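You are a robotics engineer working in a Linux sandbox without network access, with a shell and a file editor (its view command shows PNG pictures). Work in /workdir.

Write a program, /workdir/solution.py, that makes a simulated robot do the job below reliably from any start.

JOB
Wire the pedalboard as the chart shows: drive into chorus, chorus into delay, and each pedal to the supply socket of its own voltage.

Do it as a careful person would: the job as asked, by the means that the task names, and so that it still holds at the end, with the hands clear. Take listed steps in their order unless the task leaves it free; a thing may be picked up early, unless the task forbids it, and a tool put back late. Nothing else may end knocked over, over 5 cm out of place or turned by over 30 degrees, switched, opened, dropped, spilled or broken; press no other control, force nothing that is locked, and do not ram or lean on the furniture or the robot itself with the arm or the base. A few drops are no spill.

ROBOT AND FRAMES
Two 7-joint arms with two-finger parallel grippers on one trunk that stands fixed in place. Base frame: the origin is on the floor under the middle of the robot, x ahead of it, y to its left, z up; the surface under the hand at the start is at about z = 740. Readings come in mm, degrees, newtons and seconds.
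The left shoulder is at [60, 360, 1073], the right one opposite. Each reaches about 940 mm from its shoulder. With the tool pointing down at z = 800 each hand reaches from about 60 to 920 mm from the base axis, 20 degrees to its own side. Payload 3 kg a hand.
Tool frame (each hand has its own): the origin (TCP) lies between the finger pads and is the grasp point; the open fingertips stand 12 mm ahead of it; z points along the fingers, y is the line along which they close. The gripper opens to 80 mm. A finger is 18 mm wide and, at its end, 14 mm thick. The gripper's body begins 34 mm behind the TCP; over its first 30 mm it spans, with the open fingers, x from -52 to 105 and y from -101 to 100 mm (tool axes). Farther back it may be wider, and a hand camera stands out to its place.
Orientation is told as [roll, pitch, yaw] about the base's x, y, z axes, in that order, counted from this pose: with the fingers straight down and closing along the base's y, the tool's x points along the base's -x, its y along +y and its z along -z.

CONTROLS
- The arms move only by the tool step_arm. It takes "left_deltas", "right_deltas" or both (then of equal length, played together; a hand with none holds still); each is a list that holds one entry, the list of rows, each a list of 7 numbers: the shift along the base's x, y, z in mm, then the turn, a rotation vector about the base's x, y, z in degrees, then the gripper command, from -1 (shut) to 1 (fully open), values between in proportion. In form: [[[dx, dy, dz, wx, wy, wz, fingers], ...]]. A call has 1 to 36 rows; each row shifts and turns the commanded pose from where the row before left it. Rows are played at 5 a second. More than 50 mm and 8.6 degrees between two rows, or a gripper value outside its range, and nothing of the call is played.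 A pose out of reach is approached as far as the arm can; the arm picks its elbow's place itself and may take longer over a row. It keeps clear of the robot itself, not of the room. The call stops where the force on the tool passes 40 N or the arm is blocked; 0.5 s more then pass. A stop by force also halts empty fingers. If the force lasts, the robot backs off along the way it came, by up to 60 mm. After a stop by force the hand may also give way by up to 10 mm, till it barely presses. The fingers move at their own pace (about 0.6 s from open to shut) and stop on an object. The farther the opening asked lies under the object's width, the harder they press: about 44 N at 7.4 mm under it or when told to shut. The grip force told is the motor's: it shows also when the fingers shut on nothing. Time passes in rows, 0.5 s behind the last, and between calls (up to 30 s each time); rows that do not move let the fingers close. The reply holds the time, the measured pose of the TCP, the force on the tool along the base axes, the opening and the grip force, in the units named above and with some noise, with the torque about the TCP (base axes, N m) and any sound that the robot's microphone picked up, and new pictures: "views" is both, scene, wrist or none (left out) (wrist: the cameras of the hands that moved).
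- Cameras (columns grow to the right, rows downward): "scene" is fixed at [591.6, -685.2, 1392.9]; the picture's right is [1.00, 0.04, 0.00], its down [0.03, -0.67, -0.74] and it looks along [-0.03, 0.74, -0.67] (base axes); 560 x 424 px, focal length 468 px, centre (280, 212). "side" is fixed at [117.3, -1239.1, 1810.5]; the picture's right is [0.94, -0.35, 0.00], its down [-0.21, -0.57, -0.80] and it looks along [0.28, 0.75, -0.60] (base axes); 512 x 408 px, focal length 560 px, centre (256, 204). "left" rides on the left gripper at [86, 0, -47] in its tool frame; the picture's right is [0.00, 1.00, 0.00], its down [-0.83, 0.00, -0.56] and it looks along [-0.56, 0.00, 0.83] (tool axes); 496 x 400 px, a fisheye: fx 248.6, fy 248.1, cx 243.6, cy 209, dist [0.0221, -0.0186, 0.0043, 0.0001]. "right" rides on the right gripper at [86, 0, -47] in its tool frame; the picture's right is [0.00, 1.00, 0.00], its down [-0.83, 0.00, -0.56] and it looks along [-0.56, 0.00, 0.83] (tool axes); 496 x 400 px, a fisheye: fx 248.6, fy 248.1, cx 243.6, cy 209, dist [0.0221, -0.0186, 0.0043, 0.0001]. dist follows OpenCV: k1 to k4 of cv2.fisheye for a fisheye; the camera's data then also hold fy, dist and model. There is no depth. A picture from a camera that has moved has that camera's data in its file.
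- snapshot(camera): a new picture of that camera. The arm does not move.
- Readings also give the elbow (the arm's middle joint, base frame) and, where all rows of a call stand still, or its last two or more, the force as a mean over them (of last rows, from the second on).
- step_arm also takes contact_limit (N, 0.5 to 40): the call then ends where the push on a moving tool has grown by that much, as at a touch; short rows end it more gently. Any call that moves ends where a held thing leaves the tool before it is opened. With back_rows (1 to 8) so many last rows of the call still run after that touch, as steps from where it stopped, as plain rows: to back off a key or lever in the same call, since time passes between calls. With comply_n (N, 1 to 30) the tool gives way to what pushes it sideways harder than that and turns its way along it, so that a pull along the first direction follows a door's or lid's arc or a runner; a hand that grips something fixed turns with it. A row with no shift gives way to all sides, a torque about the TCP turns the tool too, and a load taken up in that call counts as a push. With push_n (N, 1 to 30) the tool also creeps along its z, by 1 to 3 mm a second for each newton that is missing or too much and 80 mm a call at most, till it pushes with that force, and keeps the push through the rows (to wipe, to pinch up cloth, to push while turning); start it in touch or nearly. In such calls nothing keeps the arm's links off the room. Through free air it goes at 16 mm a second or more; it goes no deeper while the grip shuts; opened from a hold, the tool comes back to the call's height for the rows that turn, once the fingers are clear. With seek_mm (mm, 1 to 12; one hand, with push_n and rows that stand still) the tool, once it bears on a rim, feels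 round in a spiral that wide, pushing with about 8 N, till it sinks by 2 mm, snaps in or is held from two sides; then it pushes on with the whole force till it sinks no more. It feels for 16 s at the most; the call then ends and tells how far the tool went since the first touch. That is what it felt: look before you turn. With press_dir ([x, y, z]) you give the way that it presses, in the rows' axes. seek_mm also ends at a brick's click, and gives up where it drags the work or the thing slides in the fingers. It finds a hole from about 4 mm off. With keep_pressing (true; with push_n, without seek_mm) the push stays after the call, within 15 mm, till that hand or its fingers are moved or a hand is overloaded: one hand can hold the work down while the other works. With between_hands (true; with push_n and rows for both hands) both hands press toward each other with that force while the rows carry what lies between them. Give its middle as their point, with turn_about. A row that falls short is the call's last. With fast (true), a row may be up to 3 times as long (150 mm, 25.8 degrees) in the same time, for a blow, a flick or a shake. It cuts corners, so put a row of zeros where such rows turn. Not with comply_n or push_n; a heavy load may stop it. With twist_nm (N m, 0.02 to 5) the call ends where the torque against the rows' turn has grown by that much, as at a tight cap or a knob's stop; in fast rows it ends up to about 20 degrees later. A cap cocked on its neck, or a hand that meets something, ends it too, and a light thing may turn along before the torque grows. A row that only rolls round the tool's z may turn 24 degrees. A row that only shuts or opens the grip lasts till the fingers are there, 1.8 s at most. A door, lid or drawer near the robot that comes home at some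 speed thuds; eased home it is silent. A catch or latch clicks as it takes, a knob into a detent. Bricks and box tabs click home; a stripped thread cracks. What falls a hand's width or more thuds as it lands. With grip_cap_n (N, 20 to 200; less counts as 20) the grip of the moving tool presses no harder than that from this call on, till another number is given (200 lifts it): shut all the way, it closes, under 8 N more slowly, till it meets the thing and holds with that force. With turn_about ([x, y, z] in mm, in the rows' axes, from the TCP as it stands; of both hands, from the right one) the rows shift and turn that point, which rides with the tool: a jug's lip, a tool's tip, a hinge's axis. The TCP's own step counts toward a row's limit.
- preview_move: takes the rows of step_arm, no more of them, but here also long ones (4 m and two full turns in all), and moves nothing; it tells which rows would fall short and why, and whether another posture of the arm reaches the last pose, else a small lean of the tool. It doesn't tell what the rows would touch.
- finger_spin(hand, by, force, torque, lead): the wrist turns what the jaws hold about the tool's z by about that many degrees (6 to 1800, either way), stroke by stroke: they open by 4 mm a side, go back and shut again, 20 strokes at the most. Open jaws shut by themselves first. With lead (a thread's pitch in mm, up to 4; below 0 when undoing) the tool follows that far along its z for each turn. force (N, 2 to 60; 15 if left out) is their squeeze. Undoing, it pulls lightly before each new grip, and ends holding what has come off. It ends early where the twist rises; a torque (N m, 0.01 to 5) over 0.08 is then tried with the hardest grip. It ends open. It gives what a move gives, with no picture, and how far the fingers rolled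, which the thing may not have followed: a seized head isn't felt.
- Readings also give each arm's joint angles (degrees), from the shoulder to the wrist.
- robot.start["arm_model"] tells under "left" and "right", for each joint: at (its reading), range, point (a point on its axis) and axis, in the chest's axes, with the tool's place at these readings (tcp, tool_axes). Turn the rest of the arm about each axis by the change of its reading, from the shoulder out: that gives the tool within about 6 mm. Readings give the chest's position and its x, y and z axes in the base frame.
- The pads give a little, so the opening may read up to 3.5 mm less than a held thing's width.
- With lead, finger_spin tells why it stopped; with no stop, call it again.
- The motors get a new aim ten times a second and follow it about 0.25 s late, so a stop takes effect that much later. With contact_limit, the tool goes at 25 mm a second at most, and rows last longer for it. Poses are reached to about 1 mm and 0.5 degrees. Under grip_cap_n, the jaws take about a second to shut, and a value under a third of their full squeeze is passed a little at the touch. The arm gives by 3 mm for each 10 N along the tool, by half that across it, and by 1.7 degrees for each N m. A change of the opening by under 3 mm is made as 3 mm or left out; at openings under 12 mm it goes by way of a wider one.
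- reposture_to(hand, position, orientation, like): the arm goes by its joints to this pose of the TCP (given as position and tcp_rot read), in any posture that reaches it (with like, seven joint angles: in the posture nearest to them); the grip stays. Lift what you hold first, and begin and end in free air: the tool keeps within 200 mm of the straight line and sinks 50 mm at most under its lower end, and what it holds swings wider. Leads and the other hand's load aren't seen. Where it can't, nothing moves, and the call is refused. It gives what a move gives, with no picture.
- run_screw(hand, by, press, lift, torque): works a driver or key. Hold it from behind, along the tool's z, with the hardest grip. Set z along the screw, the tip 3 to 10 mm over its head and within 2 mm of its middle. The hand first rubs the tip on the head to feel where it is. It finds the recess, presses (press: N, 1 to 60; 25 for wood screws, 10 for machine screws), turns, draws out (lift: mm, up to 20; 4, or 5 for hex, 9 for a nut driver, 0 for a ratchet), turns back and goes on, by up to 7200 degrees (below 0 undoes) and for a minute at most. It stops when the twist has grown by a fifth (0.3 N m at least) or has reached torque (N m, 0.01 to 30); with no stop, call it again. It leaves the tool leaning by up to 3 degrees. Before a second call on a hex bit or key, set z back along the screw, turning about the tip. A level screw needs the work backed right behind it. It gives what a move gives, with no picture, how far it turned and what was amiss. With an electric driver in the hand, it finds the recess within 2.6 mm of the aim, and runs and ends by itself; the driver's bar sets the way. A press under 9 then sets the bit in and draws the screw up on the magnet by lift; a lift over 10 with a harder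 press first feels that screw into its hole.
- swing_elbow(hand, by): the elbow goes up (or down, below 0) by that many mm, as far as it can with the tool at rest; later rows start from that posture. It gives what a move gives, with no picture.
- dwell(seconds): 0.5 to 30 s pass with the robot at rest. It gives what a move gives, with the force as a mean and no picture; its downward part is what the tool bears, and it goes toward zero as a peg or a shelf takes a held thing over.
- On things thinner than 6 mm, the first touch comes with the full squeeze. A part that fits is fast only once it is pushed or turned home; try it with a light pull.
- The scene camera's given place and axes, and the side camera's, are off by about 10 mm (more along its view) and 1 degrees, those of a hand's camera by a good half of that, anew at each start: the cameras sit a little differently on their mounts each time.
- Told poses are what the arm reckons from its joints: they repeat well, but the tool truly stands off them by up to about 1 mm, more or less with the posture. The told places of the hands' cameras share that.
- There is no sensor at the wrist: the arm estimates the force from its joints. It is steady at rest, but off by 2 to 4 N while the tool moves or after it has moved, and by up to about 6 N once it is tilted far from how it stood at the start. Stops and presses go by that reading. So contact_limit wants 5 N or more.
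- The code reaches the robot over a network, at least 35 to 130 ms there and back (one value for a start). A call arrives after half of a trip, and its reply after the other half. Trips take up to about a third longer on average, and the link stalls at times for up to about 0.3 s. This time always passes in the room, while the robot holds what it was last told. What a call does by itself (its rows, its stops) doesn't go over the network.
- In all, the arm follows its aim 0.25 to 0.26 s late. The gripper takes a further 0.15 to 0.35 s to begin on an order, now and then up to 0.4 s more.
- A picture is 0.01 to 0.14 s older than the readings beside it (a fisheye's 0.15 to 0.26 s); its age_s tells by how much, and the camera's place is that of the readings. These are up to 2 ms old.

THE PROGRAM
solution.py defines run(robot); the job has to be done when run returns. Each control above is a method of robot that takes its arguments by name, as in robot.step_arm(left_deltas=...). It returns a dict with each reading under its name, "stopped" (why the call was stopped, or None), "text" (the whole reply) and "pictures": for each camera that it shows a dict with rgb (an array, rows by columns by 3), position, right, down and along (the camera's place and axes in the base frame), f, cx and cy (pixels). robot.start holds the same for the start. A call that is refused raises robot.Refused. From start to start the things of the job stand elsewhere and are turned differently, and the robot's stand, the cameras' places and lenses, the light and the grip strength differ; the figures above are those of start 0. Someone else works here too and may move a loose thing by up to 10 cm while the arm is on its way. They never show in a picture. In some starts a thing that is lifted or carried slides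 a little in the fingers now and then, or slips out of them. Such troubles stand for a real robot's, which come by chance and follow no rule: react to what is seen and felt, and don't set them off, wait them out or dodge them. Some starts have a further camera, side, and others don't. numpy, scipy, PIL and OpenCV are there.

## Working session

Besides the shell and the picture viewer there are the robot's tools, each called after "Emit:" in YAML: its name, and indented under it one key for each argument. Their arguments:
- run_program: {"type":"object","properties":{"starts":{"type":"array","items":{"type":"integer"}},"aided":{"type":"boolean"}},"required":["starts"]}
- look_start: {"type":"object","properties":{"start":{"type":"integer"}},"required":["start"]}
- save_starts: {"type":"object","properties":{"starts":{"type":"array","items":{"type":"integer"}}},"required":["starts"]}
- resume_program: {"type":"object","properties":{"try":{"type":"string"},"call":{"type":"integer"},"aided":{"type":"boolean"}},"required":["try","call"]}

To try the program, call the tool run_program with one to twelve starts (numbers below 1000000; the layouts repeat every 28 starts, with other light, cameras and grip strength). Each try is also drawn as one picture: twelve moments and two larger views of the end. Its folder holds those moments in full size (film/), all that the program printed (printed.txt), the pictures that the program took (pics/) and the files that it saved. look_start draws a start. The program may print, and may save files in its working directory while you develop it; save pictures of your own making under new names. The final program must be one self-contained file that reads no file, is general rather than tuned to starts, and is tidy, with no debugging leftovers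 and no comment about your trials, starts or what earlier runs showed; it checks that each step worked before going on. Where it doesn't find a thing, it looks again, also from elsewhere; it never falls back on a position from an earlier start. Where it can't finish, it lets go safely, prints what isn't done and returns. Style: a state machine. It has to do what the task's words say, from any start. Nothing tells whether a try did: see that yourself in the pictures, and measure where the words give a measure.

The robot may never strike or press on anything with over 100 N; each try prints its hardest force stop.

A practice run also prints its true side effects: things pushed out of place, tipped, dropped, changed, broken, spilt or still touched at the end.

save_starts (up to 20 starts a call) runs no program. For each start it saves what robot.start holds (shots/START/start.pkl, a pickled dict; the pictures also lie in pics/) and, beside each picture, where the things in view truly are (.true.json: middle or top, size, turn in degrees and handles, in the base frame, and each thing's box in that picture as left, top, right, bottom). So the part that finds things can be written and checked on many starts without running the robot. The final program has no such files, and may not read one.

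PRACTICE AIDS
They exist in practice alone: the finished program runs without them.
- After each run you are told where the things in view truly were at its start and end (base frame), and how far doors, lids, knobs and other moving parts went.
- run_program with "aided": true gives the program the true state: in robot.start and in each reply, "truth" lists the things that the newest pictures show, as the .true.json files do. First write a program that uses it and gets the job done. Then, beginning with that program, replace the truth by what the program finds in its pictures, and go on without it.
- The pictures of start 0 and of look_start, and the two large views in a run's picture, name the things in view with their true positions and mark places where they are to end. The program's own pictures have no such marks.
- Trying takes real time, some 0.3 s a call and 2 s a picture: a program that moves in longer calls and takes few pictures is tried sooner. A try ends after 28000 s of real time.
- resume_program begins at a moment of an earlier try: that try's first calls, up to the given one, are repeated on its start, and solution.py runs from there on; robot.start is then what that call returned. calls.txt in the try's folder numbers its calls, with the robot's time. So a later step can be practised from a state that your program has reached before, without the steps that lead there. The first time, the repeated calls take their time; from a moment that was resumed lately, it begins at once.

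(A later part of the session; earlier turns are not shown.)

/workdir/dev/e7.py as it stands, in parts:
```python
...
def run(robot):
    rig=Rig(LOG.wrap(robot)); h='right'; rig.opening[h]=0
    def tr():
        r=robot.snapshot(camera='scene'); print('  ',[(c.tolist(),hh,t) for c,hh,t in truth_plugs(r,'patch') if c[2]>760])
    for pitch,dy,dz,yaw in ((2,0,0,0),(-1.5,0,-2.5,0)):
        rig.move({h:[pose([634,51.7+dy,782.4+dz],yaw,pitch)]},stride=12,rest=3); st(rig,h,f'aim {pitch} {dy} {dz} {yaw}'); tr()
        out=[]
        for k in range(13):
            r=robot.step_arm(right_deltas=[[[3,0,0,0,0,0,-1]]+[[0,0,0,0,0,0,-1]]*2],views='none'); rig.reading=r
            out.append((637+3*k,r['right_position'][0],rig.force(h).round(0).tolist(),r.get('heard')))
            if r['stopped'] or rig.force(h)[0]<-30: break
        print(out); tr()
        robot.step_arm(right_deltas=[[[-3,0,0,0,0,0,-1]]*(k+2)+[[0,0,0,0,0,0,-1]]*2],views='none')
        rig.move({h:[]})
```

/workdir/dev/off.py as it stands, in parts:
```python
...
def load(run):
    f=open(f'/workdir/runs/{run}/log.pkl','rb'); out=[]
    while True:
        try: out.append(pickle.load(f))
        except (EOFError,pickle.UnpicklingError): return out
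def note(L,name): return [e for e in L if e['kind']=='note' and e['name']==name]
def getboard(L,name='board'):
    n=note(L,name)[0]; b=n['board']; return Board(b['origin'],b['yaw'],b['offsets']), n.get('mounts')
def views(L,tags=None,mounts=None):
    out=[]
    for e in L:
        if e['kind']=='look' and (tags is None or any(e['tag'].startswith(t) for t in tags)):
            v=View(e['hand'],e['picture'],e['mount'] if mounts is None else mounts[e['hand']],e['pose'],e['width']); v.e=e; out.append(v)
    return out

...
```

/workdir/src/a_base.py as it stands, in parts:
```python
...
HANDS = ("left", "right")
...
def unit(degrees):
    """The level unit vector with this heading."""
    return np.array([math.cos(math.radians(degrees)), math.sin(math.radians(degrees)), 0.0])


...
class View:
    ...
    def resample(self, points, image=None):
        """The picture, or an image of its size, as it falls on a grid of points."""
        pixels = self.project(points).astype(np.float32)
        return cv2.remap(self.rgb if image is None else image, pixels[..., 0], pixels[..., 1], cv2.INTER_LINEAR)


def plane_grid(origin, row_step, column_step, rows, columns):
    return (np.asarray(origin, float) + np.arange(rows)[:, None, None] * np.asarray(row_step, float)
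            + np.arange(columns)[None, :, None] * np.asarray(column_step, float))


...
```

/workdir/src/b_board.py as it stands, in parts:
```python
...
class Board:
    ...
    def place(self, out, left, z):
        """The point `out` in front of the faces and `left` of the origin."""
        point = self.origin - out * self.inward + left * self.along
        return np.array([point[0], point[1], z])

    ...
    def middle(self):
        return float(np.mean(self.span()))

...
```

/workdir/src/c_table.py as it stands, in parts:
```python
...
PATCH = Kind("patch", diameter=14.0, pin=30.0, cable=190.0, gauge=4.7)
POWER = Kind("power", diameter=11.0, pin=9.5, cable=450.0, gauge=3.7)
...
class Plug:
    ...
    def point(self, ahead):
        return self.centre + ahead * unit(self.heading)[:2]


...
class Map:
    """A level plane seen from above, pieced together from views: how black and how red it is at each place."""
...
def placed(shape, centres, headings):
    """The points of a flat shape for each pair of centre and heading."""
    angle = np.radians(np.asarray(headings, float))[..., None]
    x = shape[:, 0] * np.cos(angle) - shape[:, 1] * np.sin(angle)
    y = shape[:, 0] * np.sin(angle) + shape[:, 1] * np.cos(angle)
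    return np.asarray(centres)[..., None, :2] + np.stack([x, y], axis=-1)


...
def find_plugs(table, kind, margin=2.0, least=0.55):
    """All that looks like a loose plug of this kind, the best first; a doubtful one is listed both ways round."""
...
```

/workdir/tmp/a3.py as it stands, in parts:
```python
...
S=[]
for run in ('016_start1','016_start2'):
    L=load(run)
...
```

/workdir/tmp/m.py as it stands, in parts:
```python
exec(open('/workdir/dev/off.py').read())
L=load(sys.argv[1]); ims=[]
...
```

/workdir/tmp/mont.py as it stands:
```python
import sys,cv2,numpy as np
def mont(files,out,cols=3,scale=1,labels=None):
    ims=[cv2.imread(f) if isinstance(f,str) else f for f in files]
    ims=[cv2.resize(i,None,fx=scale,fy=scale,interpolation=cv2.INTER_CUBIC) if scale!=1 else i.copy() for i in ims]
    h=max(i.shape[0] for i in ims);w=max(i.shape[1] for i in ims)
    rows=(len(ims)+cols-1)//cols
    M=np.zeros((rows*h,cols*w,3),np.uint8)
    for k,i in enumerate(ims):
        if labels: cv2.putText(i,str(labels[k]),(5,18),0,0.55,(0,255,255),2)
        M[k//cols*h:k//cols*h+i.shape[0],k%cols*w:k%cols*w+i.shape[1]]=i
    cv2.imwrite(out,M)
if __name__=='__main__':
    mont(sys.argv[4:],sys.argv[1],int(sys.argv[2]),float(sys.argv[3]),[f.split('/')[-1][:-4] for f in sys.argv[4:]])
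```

View /workdir/tmp/o.png

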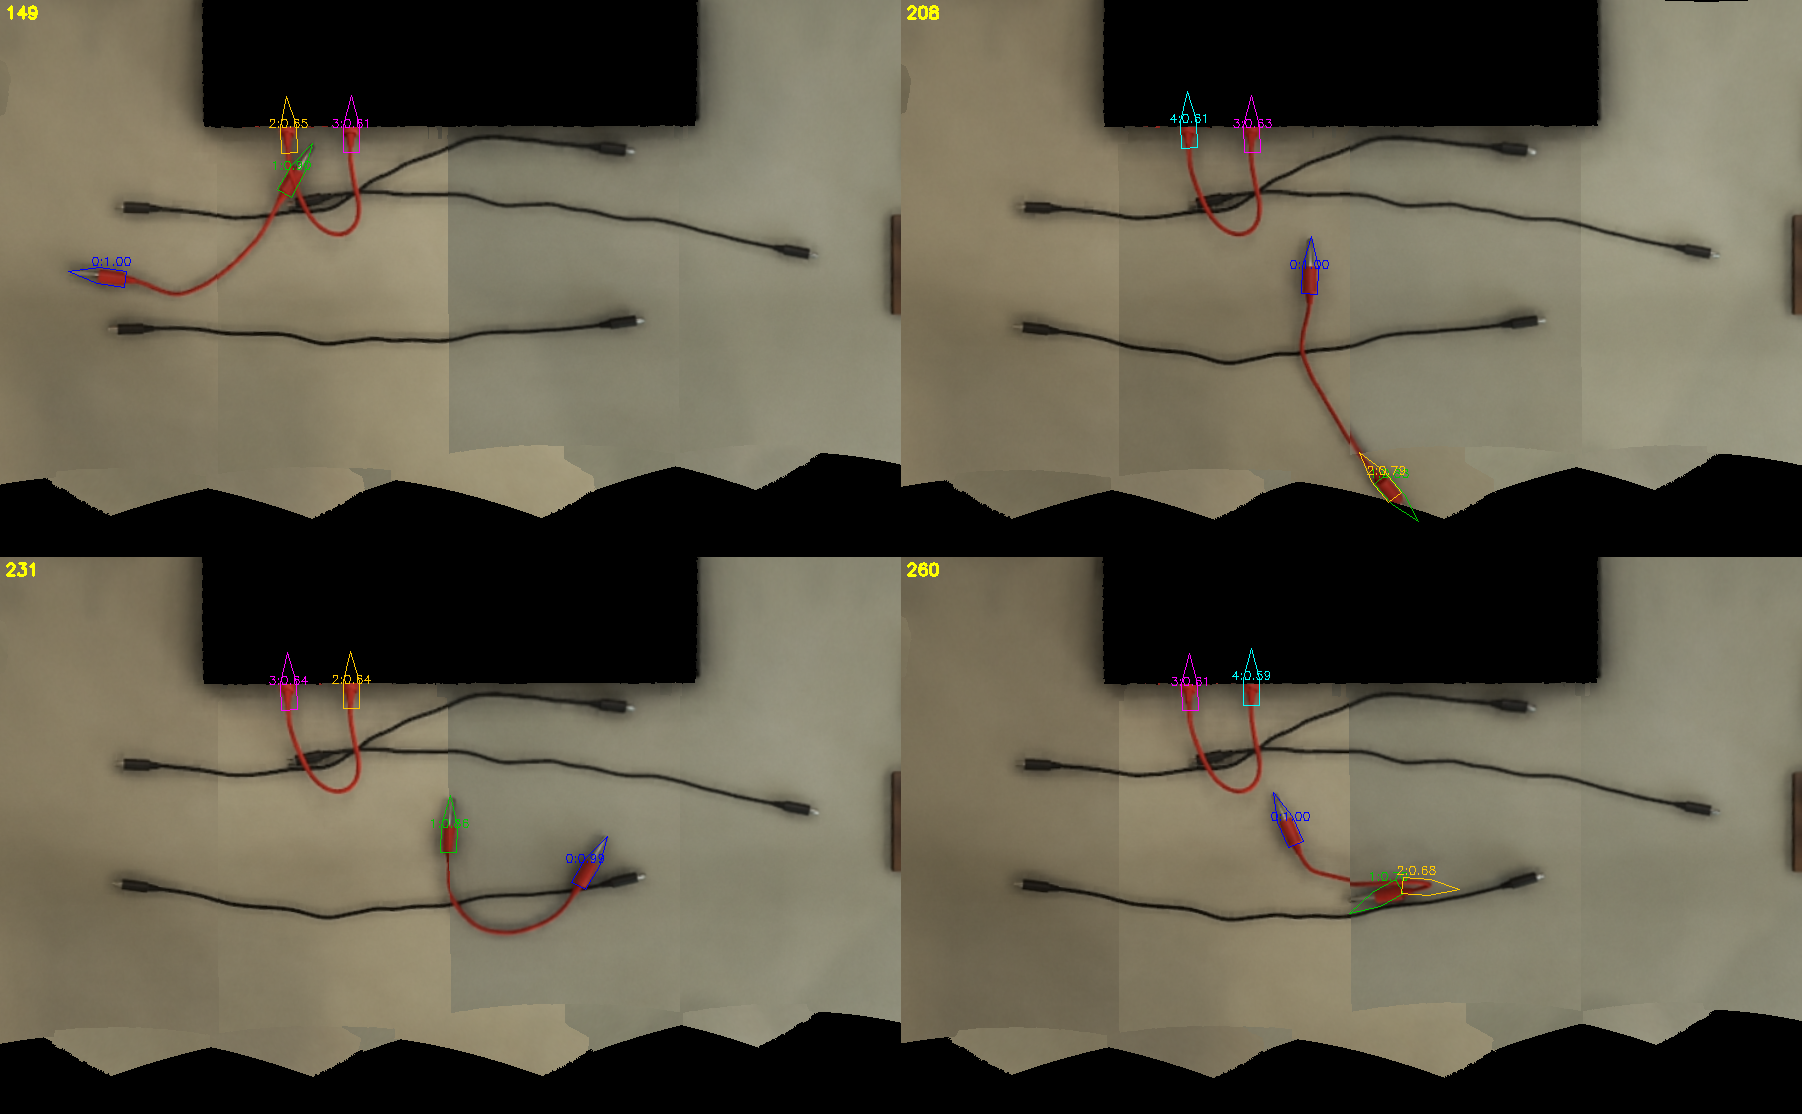

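```bash
cd /workdir && cat > tmp/a4.py <<'E'
exec(open('/workdir/dev/off.py').read())
L=load('016_start2')
prev=None
for e in L:
    if e['kind']=='move':
        if e['stopped'] and not e['options']:
            print(e['call'],e['tag'],e['stopped'],e['paths']); r=e['reading']
            print('   from',prev['reading']['left_position'],prev['reading']['left_tcp_rot'],prev['reading']['right_position'],prev['reading']['right_tcp_rot'])
            print('   at',r['left_position'],r['left_tcp_rot'],r['right_position'],r['right_tcp_rot'],r['left_joint angles'],r['right_joint angles'])
            print('   ',r['text'][:300].replace('\n',' | '))
        prev=e
import collections
print(collections.Counter(__import__('re').sub(r'[\d.,]+ ?','',e['text'])[:110] for e in note(L,'preview')).most_common(8))
for run in ('016_start1','016_start2'):
    L=load(run); board,_=getboard(L)
    for i,e in enumerate(L):
        if e['kind']=='note' and e['name']=='close' and e['call']<900:
            v=views(L[i-1:i])[0]; kind=PATCH if e['plug'][0]=='patch' else POWER; c=e['plug'][1]
            T=Map([v],board,c-75,c+75,0.5,kind.diameter/2)
            f=[p for p in find_plugs(T,kind,1.2,0.65) if np.linalg.norm(p.centre-c)<14]
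            tr=[t for t in v.e['truth'] if t['name']==kind.name+' plug']
            if not f or not tr: continue
            p=f[0]; tr=min(tr,key=lambda t:np.linalg.norm(np.array(t['centre'][:2])-p.point(kind.pin/2-5)))
            true=np.array(tr['centre'][:2])-unit(p.heading)[:2]*(kind.pin-kind.relief)/2
            err=placed(np.array([p.centre-true,c-true]),[0,0],-p.heading)
            off=placed((p.centre-v.position[:2])[None],[0,0],-p.heading)[0]/(v.position[2]-747)
            print(e['call'],kind.name,'close',err[0],'survey',err[1],'tan',np.round(off*100),'dh',round((p.heading-tr['yaw']+45)%90-45,1),tr['tilt'],tr['centre'][2])
E
python3 tmp/a4.py 2>&1 | cut -c1-400
```

```text
409 survey the arm fell short {'left': [array([700.6, -28.8, 935.7,   0. ,   5. ,   0.1])], 'right': [array([ 701.2, -488.8,  935.7,    0. ,    5. ,    0.1])]}
   from [511.9, 304.7, 951.3] [-0.3, 25.2, 0.1] [506.4, -152.6, 951.6] [0.3, 25.1, 0.5]
   at [695.2, -35.2, 935.4] [-0.5, 5.3, 0.0] [689.8, -493.4, 936.0] [0.2, 5.0, 0.4] [32.2, 48.0, -1.7, 65.1, 4.6, 71.3, 29.4] [112.2, -62.6, -102.3, 95.6, -61.2, 81.1, 20.7]
    time_s: 577.0 | left_position: [695.2, -35.2, 935.4] | left_tcp_rot: [-0.5, 5.3, 0.0] | left_contact_force: [0.3, -0.9, -0.7] | left_mean force: [0.76, -1.06, -0.13] | left_wrist_torque: [0.12, 0.09, -0.12] | left_width: 80.1 | left_finger_force: 0.1 | left_joint angles: [32.2, 48.0, -1.7, 65.1, 4.6, 71.3, 29.4] | le
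933 survey the arm fell short {'left': [array([630.9, 256.1, 958.7,   0. ,  18. ,   0.1])], 'right': [array([ 631.5, -203.9,  958.7,    0. ,   18. ,    0.1])]}
   from [631.4, 26.1, 958.8] [0.0, 17.9, 0.0] [620.6, -435.6, 957.6] [-0.4, 17.9, 0.3]
   at [631.5, 255.7, 958.4] [0.0, 18.0, -0.1] [620.0, -206.3, 957.6] [-0.4, 17.9, 0.3] [17.3, 22.8, -8.9, 102.1, 6.3, 73.3, 5.7] [134.0, -63.0, -97.3, 98.8, -51.0, 91.9, 47.3]
    time_s: 1097.8 | left_position: [631.5, 255.7, 958.4] | left_tcp_rot: [0.0, 18.0, -0.1] | left_contact_force: [1.1, 0.1, -1.5] | left_mean force: [0.7, 0.31, -1.37] | left_wrist_torque: [0.0, 0.09, -0.14] | left_width: 80.1 | left_finger_force: 0.0 | left_joint angles: [17.3, 22.8, -8.9, 102.1, 6.3, 73.3, 5.7] | left
1420 approach the arm fell short {'left': [array([ 558.9, -140.8,  890. ,    0. ,    0. , -120.5]), array([ 558.9, -140.8,  840. ,    0. ,    0. , -120.5])], 'right': [array([ 330., -400., 1050.,    0.,    0.,    0.])]}
   from [698.0, 200.6, 935.0] [-0.1, 5.2, 0.2] [689.3, -260.5, 933.9] [-0.8, 5.1, 0.2]
   at [557.5, -141.7, 838.7] [-0.2, 0.4, -120.4] [318.4, -401.8, 1047.5] [-0.9, 0.2, 0.4] [38.6, 44.5, 8.1, 87.8, -8.0, 48.5, -70.6] [52.6, -84.6, -48.3, 162.0, -49.1, 97.3, 38.8]
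    time_s: 1534.3 | left_position: [557.5, -141.7, 838.7] | left_tcp_rot: [-0.2, 0.4, -120.4] | left_contact_force: [2.4, 0.5, -1.0] | left_mean force: [2.43, 0.52, -1.11] | left_wrist_torque: [-0.04, 0.32, -0.07] | left_width: 80.1 | left_finger_force: 0.1 | left_joint angles: [38.6, 44.5, 8.1, 87.8, -8.0, 48.5, -70.
1828 survey the arm fell short {'left': [array([516.6, 311. , 951.1,   0. ,  25. ,   0.1])], 'right': [array([ 517.2, -149. ,  951.1,    0. ,   25. ,    0.1])]}
   from [515.8, 81.4, 950.3] [0.2, 25.0, 0.1] [506.5, -380.8, 950.3] [-0.4, 25.6, 0.0]
   at [515.5, 311.3, 949.8] [0.2, 25.0, 0.1] [505.5, -151.0, 950.4] [-0.4, 25.6, -0.1] [23.0, 8.7, -18.1, 124.4, 4.7, 72.4, 2.2] [130.0, -63.5, -92.5, 114.8, -44.4, 90.3, 59.1]
    time_s: 1852.4 | left_position: [515.5, 311.3, 949.8] | left_tcp_rot: [0.2, 25.0, 0.1] | left_contact_force: [1.2, 0.5, -0.4] | left_mean force: [1.29, 0.32, -0.3] | left_wrist_torque: [-0.02, 0.15, -0.02] | left_width: 79.7 | left_finger_force: 0.0 | left_joint angles: [23.0, 8.7, -18.1, 124.4, 4.7, 72.4, 2.2] | lef
2294 survey the arm fell short {'left': [array([516.6, 311. , 951.1,   0. ,  25. ,   0.1])], 'right': [array([ 517.2, -149. ,  951.1,    0. ,   25. ,    0.1])]}
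   from [515.6, 79.9, 949.7] [0.4, 25.1, 0.2] [506.8, -380.8, 948.5] [-0.4, 25.2, 0.2]
   at [514.9, 310.6, 949.6] [0.4, 25.2, 0.2] [505.5, -151.2, 948.3] [-0.4, 25.2, 0.1] [25.9, 8.9, -20.9, 124.2, 5.0, 72.6, 2.0] [129.9, -63.1, -92.8, 115.2, -44.5, 89.6, 58.8]
    time_s: 2236.8 | left_position: [514.9, 310.6, 949.6] | left_tcp_rot: [0.4, 25.2, 0.2] | left_contact_force: [2.0, -1.0, -1.5] | left_mean force: [2.19, -0.66, -1.96] | left_wrist_torque: [0.16, 0.4, -0.14] | left_width: 80.1 | left_finger_force: 0.0 | left_joint angles: [25.9, 8.9, -20.9, 124.2, 5.0, 72.6, 2.0] | le
[('right hand would fall short: row (row : joint at its end (is at the shoulder); short by mm and degrees; anothe', 776), ('left hand would fall short: row (row : the arm would meet the other arm; short by mm and degrees; no clear pos', 120), ('left hand would fall short: row (row : the arm would meet the other arm; short by mm and degrees; another post', 70), ('every row is in reach', 53), ('righ
40 patch close [ 2.3 -0.4] survey [-1.5 -0.8] tan [70.  1.] dh -0.2 90 747.0
63 patch close [2.  1.3] survey [1.2 1. ] tan [68.  0.] dh 10.7 88 747.0
85 patch close [ 3.8 -0.6] survey [-0.3  0.5] tan [81.  2.] dh -0.2 90 747.0
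108 patch close [3.4 1. ] survey [1.1 1.2] tan [68. -1.] dh -0.1 90 747.0
130 power close [ 1.2 -0.7] survey [-2.3 -0.3] tan [70.  1.] dh 0.8 90 746.0
152 power close [ 2.4 -0.8] survey [-0.2 -0.4] tan [65.  1.] dh 0.6 90 746.0
173 power close [ 0.7 -0.4] survey [-2.8 -0.1] tan [71.  1.] dh -1.7 90 746.0
195 power close [3.3 0.1] survey [-0.3  0.7] tan [67.  3.] dh -0.5 90 746.0
40 patch close [ 4.8 -1.3] survey [-0.3 -0.1] tan [78. -0.] dh -0.4 90 747.0
63 patch close [ 2.8 -0.3] survey [-0.4  0.4] tan [63. -1.] dh -0.2 90 747.0
87 patch close [ 4.4 -0.9] survey [-0.6 -0.7] tan [80. -2.] dh -0.2 90 747.0
109 patch close [ 3.  -0.7] survey [ 2.3 -1.4] tan [60. -1.] dh -0.3 90 747.0
131 patch close [1.7 0.2] survey [-0.6 -1.4] tan [44. -1.] dh 0.2 90 747.0
188 patch close [3.5 0.8] survey [-0.9  1.2] tan [78. -4.] dh 0.0 90 747.0
211 patch close [ 2.8 -1.6] survey [-0.2 -2.1] tan [69.  1.] dh -9.5 82 747.0
240 patch close [ 4.3 -0.7] survey [ 0.9 -1.6] tan [76.  3.] dh -41.8 81 748.0
276 patch close [-7.3  2.2] survey [-5.4 14.3] tan [-15.   9.] dh -0.9 90 776.0
448 patch close [-18.4   0.3] survey [-5.2  4.7] tan [-37.   2.] dh 0.7 90 776.0
469 patch close [ 2.7 -1.4] survey [-1.  -0.2] tan [69. -2.] dh 5.4 82 747.0
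496 patch close [ 3.2 -0.4] survey [-2.2 -0.6] tan [85. -1.] dh 0.9 90 747.0
534 patch close [ 4.4 -0.3] survey [ 0.9 -0. ] tan [76. -6.] dh -40.2 83 747.0
598 patch close [ 3.4 -0.1] survey [ 0.4 -0.8] tan [59. -0.] dh 39.8 82 747.0
662 patch close [ 3.7 -0.3] survey [0.5 0.1] tan [60. -1.] dh -25.3 82 747.0
726 patch close [ 4.7 -0.3] survey [0.2 0.2] tan [62.  1.] dh 6.1 86 748.0
790 patch close [3.8 0.1] survey [ 0.9 -0. ] tan [61.  0.] dh 13.6 82 747.0
854 patch close [ 2.7 -0.1] survey [-0.7  0.6] tan [41.  0.] dh 5.3 86 748.0
```

```bash
cd /workdir && cat > tmp/a5.py <<'E'
exec(open('/workdir/dev/off.py').read())
s=pickle.load(open('shots/2/start.pkl','rb'))
for h in HANDS: print(h,s['arm_model'][h]['range'],s['arm_model'][h]['at'], s['arm_model'][h]['point'][:2],s['arm_model'][h]['axis'][:2])
for run,lim in (('016_start2',420),('016_start1',215)):
  L=load(run); last=None
  for e in L:
    if e['kind']=='move' and e['call']<lim and 'right' in e['paths']:
        r=e['reading']; q=np.array(r['right_joint angles'])
        if last is None or abs(q[:3]-last[:3]).max()>22:
            print(e['call'],e['tag'],np.round(r['right_position']),np.round(r['right_tcp_rot']),np.round(q),np.round(r['right_elbow'])); last=q
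print([e['text'] for e in note(load('016_start2'),'preview') if 'at its end' in e['text']][0])
E
python3 tmp/a5.py 2>&1 | cut -c1-330
```

```text
left [[-164.0, 164.0], [-99.0, 99.0], [-164.0, 164.0], [6.0, 174.0], [-164.0, 164.0], [-33.0, 179.0], [-209.0, 119.0]] [25.38, -0.55, 4.66, 125.4, 0.02, 55.16, 30.08] [[60.0, 360.0, 0.0], [60.0, 360.0, 0.0]] [[0.0, 0.0, -1.0], [0.4285, 0.9035, 0.0]]
right [[-164.0, 164.0], [-99.0, 99.0], [-164.0, 164.0], [6.0, 174.0], [-164.0, 164.0], [-33.0, 179.0], [-209.0, 119.0]] [3.84, -10.16, 4.54, 136.12, 0.98, 54.04, 7.72] [[60.0, -360.0, 0.0], [60.0, -360.0, 0.0]] [[0.0, 0.0, 1.0], [-0.0669, 0.9978, 0.0]]
1 find_board [ 622. -242.  920.] [0. 0. 0.] [  6.  16.   6. 122.  -2.  42.  14.] [ 224. -334. 1354.]
13 find_board [ 674. -256.  863.] [-0. 25. -2.] [ 4. 42.  6. 85.  1. 77. 11.] [ 331. -333. 1253.]
46 carry [ 568.   52. 1020.] [  0. -10.  15.] [ 29.  17.  12. 107. -10.  48.  31.] [ 199. -264. 1352.]
47 carry [671.  69. 822.] [  0. -10.   0.] [ 33.  49.   4.  84. -14.  39.  45.] [ 304. -197. 1216.]
55 survey [ 631. -204.  959.] [-0. 18. -0.] [  9.  24.   6. 100.   2.  73.  14.] [ 260. -320. 1328.]
62 approach [ 330. -400. 1049.] [0. 0. 0.] [ -6. -53.  -3. 166.  -2.  67.  -6.] [-140. -345. 1330.]
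78 survey [ 631. -434.  958.] [-0. 18.  0.] [ -4.  22.  -3. 103.  -1.  73.  -6.] [ 253. -378. 1336.]
86 approach [604. -97. 840.] [  0. -10. -88.] [ 47.  32. -20. 112.   2.  42. 115.] [ 240. -209. 1299.]
95 set_down [560. -48. 822.] [   0.  -10. -100.] [ 71.  40. -39. 112.  24.  45. 119.] [ 191. -140. 1276.]
101 survey [ 631. -204.  958.] [-0. 18.  0.] [ 44.  29. -36.  99.  20.  76.   2.] [ 245. -246. 1317.]
108 approach [ 330. -400. 1049.] [-0. -0. -0.] [ 23. -59. -29. 164. -26.  73.  15.] [-140. -487. 1298.]
123 survey [ 632. -434.  958.] [-0. 18. -0.] [ 32.  29. -44. 103.  17.  74. -19.] [ 264. -302. 1321.]
130 approach [ 330. -400. 1049.] [-0. -0. -0.] [ 27. -61. -33. 164. -30.  75.  19.] [-136. -512. 1285.]
144 survey [ 631. -434.  957.] [-0. 18. -0.] [ 38.  32. -52. 103.  21.  76. -22.] [ 268. -281. 1313.]
165 survey [ 516. -149.  950.] [ 0. 25.  0.] [ 66.  20. -48. 116.  22.  76.   7.] [ 181. -237. 1350.]
180 survey [ 700. -490.  935.] [-0.  5.  0.] [ 28.  39. -47.  96.  30.  64. -29.] [ 303. -300. 1283.]
187 approach [ 328. -401. 1048.] [0. 0. 0.] [ 32. -65. -37. 164. -34.  78.  22.] [-132. -539. 1268.]
203 survey [ 630. -434.  957.] [ 0. 18.  0.] [ 124.  -37. -121.  102.  -30.   79.   14.] [ 242. -506. 1301.]
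210 approach [570. -48. 838.] [-0. -0. -2.] [ 157.  -49. -122.  113.  -55.   52.   67.] [ 334. -400. 1247.]
217 carry [ 574.  -85. 1021.] [ 0.  0. 30.] [136. -52. -91. 111. -54.  77.  32.] [ 296. -473. 1268.]
218 carry [672. -50. 822.] [ 0.  0. -0.] [ 161.  -66. -119.   90.  -63.   64.   58.] [ 372. -393. 1164.]
226 survey [ 632. -204.  959.] [ 0. 18.  0.] [ 138.  -55. -105.   97.  -42.   87.   42.] [ 314. -483. 1238.]
229 survey [ 632. -434.  959.] [ 0. 18.  0.] [ 115.  -53. -104.  100.  -47.   90.   23.] [ 245. -566. 1247.]
239 approach [ 330. -400. 1049.] [0. 0. 0.] [ 46. -75. -46. 162. -44.  88.  33.] [ -98. -611. 1209.]
255 survey [ 632. -434.  958.] [ 0. 18.  0.] [ 115.  -52. -105.  100.  -45.   88.   22.] [ 244. -562. 1253.]
258 survey [ 631. -204.  958.] [ 0. 18.  0.] [ 138.  -53. -106.   97.  -41.   86.   41.] [ 312. -479. 1244.]
261 survey [ 517. -379.  951.] [ 0. 25.  1.] [102. -47. -95. 121. -40.  87.  30.] [ 191. -574. 1282.]
264 survey [ 517. -149.  951.] [ 0. 25.  1.] [ 133.  -50. -100.  114.  -34.   82.   50.] [ 289. -489. 1267.]
275 approach [ 329. -401. 1049.] [ 0. -0.  0.] [ 47. -77. -47. 162. -45.  89.  34.] [ -96. -617. 1201.]
277 survey [ 630. -434.  958.] [ 0. 18.  0.] [ 115.  -53. -104.  100.  -47.   89.   23.] [ 243. -568. 1246.]
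280 survey [ 630. -204.  958.] [ 0. 18.  1.] [ 138.  -54. -105.   97.  -42.   86.   42.] [ 313. -483. 1239.]
283 survey [ 516. -379.  950.] [ 0. 25.  1.] [102. -50. -94. 122. -42.  89.  32.] [ 190. -585. 1271.]
286 survey [ 515. -149.  951.] [ 0. 25.  0.] [132. -51. -99. 115. -35.  83.  51.] [ 291. -493. 1262.]
301 survey [ 514. -380.  951.] [ 0. 25.  1.] [101. -49. -94. 122. -41.  88.  31.] [ 189. -581. 1276.]
304 survey [ 514. -150.  951.] [ 0. 25.  1.] [132. -51. -99. 115. -35.  83.  51.] [ 290. -494. 1263.]
319 survey [ 513. -380.  952.] [ 0. 25.  1.] [101. -49. -94. 122. -41.  88.  31.] [ 188. -581. 1276.]
322 survey [ 513. -151.  952.] [ 0. 25.  1.] [132. -50. -99. 115. -34.  82.  50.] [ 288. -493. 1265.]
332 approach [ 325. -403. 1050.] [0. 0. 1.] [ 47. -78. -47. 162. -45.  91.  34.] [ -98. -619. 1194.]
334 survey [ 626. -436.  958.] [ 0. 18.  0.] [ 114.  -54. -103.  101.  -48.   90.   23.] [ 240. -571. 1245.]
337 survey [ 625. -206.  958.] [ 0. 18.  0.] [ 136.  -55. -104.   98.  -43.   87.   43.] [ 311. -489. 1237.]
340 survey [ 512. -381.  951.] [ 0. 25.  0.] [101. -52. -93. 122. -43.  90.  32.] [ 188. -590. 1266.]
343 survey [ 511. -152.  951.] [ 0. 25.  0.] [131. -52. -98. 115. -36.  83.  52.] [ 290. -499. 1259.]
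353 approach [ 323. -403. 1050.] [-0.  0.  0.] [ 48. -79. -47. 162. -46.  92.  35.] [ -95. -624. 1187.]
355 survey [ 625. -436.  958.] [ 0. 18.  0.] [ 113.  -56. -101.  101.  -49.   91.   24.] [ 239. -577. 1239.]
358 survey [ 624. -206.  959.] [ 0. 18.  0.] [ 136.  -56. -102.   99.  -45.   88.   44.] [ 312. -494. 1232.]
361 survey [ 510. -381.  952.] [ 0. 25.  1.] [100. -54. -92. 122. -44.  91.  34.] [ 187. -598. 1258.]
364 survey [ 510. -152.  951.] [ 0. 25.  1.] [130. -54. -97. 116. -38.  84.  53.] [ 292. -506. 1250.]
374 approach [ 322. -403. 1049.] [-0.  0.  0.] [ 49. -81. -47. 162. -46.  93.  36.] [ -92. -629. 1179.]
376 survey [ 623. -437.  959.] [ 0. 18.  0.] [ 112.  -57. -100.  101.  -51.   92.   25.] [ 238. -583. 1232.]
379 survey [ 622. -208.  959.] [ 0. 18.  0.] [ 135.  -58. -101.   99.  -46.   89.   44.] [ 312. -499. 1227.]
382 survey [ 509. -382.  952.] [ 0. 25.  0.] [100. -56. -91. 122. -46.  92.  35.] [ 186. -605. 1249.]
385 survey [ 508. -152.  951.] [ 0. 25.  0.] [130. -56. -96. 116. -39.  85.  54.] [ 294. -511. 1243.]
395 approach [ 320. -404. 1050.] [0. 0. 0.] [ 50. -82. -48. 162. -47.  95.  36.] [ -89. -634. 1171.]
397 survey [ 622. -437.  959.] [ 0. 18.  0.] [112. -59. -98. 101. -52.  94.  26.] [ 238. -588. 1225.]
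400 survey [ 621. -207.  958.] [ 0. 18.  0.] [ 134.  -60. -100.   99.  -48.   90.   46.] [ 314. -503. 1220.]
403 survey [ 507. -383.  951.] [ 0. 25.  0.] [100. -58. -90. 122. -47.  94.  36.] [ 186. -611. 1240.]
406 survey [ 506. -153.  952.] [ 0. 25.  0.] [130. -58. -94. 116. -41.  86.  56.] [ 297. -517. 1234.]
416 survey [ 517. -378.  951.] [-0. 25.  0.] [102. -56. -92. 120. -46.  93.  35.] [ 196. -602. 1246.]
419 survey [ 517. -149.  951.] [-0. 25.  0.] [132. -58. -96. 113. -40.  87.  55.] [ 302. -508. 1235.]
1 find_board [629. -84. 920.] [0. 0. 0.] [ 19.  25.   8. 108.  -4.  47.  29.] [ 252. -283. 1326.]
13 find_board [682. -98. 862.] [ 0. 25. -1.] [14. 52.  9. 68.  2. 83. 22.] [ 347. -274. 1202.]
22 find_board [660. -98. 863.] [  0. -15.  -2.] [ 24.  30.  -0. 114. -16.  23.  39.] [ 269. -268. 1306.]
39 approach [ 330. -399. 1050.] [-0.  0.  0.] [ -4. -53.  -4. 165.  -4.  67.  -5.] [-141. -354. 1330.]
55 survey [ 631. -283.  958.] [-0. 18.  0.] [  4.  22.   3. 103.   1.  73.   7.] [ 254. -341. 1335.]
62 approach [ 330. -400. 1049.] [-0.  0.  0.] [ -1. -53.  -7. 165.  -6.  68.  -3.] [-141. -366. 1330.]
77 survey [ 631. -283.  958.] [ 0. 18.  0.] [  7.  22.  -0. 103.   2.  73.   6.] [ 254. -336. 1334.]
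84 approach [ 681. -217.  839.] [ -0. -10. -99.] [ 31.  36. -18. 104.   2.  46. 114.] [ 289. -253. 1280.]
94 insert [682. 102. 783.] [  0. -13.  -0.] [ 48.  59. -13.  74.   4.  37.  38.] [ 285. -142. 1165.]
100 survey [632. -54. 958.] [-0. 18.  0.] [31. 34. -7. 84. 12. 79. 21.] [ 275. -242. 1289.]
107 approach [ 331. -400. 1049.] [ 0.  0. -0.] [  9. -54. -17. 165. -15.  69.   5.] [-144. -418. 1321.]
122 survey [ 633. -283.  958.] [ 0. 18. -0.] [ 20.  23. -15. 103.   8.  73.   2.] [ 251. -312. 1333.]
129 approach [ 331. -400. 1049.] [0. 0. 0.] [ 12. -55. -20. 165. -17.  69.   7.] [-143. -434. 1318.]
144 survey [ 632. -284.  958.] [ 0. 18.  0.] [ 24.  23. -19. 103.  10.  74.   1.] [ 251. -305. 1332.]
151 approach [458. -55. 839.] [  0.   0. -71.] [ 57.  17. -18. 137.  12.  27. 100.] [ 173. -232. 1351.]
158 carry [691. -90. 822.] [ 0. -0. -0.] [28. 43. -5. 94.  5. 44. 20.] [ 306. -239. 1250.]
172 approach [ 331. -399. 1050.] [-0.  0.  0.] [  5. -53. -13. 165. -11.  68.   2.] [-143. -397. 1326.]
187 survey [ 633. -283.  958.] [ 0. 18.  0.] [ 15.  22.  -9. 103.   6.  73.   4.] [ 252. -323. 1334.]
194 approach [ 391. -133.  840.] [   0.    0. -118.] [127.  56. -82. 149.  77.  57. 102.] [ -36.  -97. 1241.]
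201 carry [ 692. -152.  822.] [-0. -0. -0.] [ 66.  62. -60.  96.  62.  61. -14.] [ 245. -114. 1182.]
right hand would fall short: row 2, 3, 4, 5, 6, 7 (row 2: joint 1 at its end (1 is at the shoulder); short by 176.0 mm and 72.0 degrees; another posture of the arm reaches the last pose)
```

```bash
cd /workdir && cat > tmp/a6.py <<'E'
exec(open('/workdir/dev/off.py').read())
L=load('016_start1'); board,_=getboard(L)
V=views(L,['release']); ims=[v.rgb[...,::-1] for v in V[-2:]]
for v in (V[-1],V[-2]):
    g=plane_grid(board.place(-12,board.middle()+260,776.5),-0.5*board.inward,-0.5*board.along,150,992*1)
    ims.append(v.resample(g)[...,::-1])
cv2.imwrite('tmp/o.png',np.vstack([np.hstack(ims[:2])]+ims[2:]))
E
python3 tmp/a6.py
```

```text
(no output)
```

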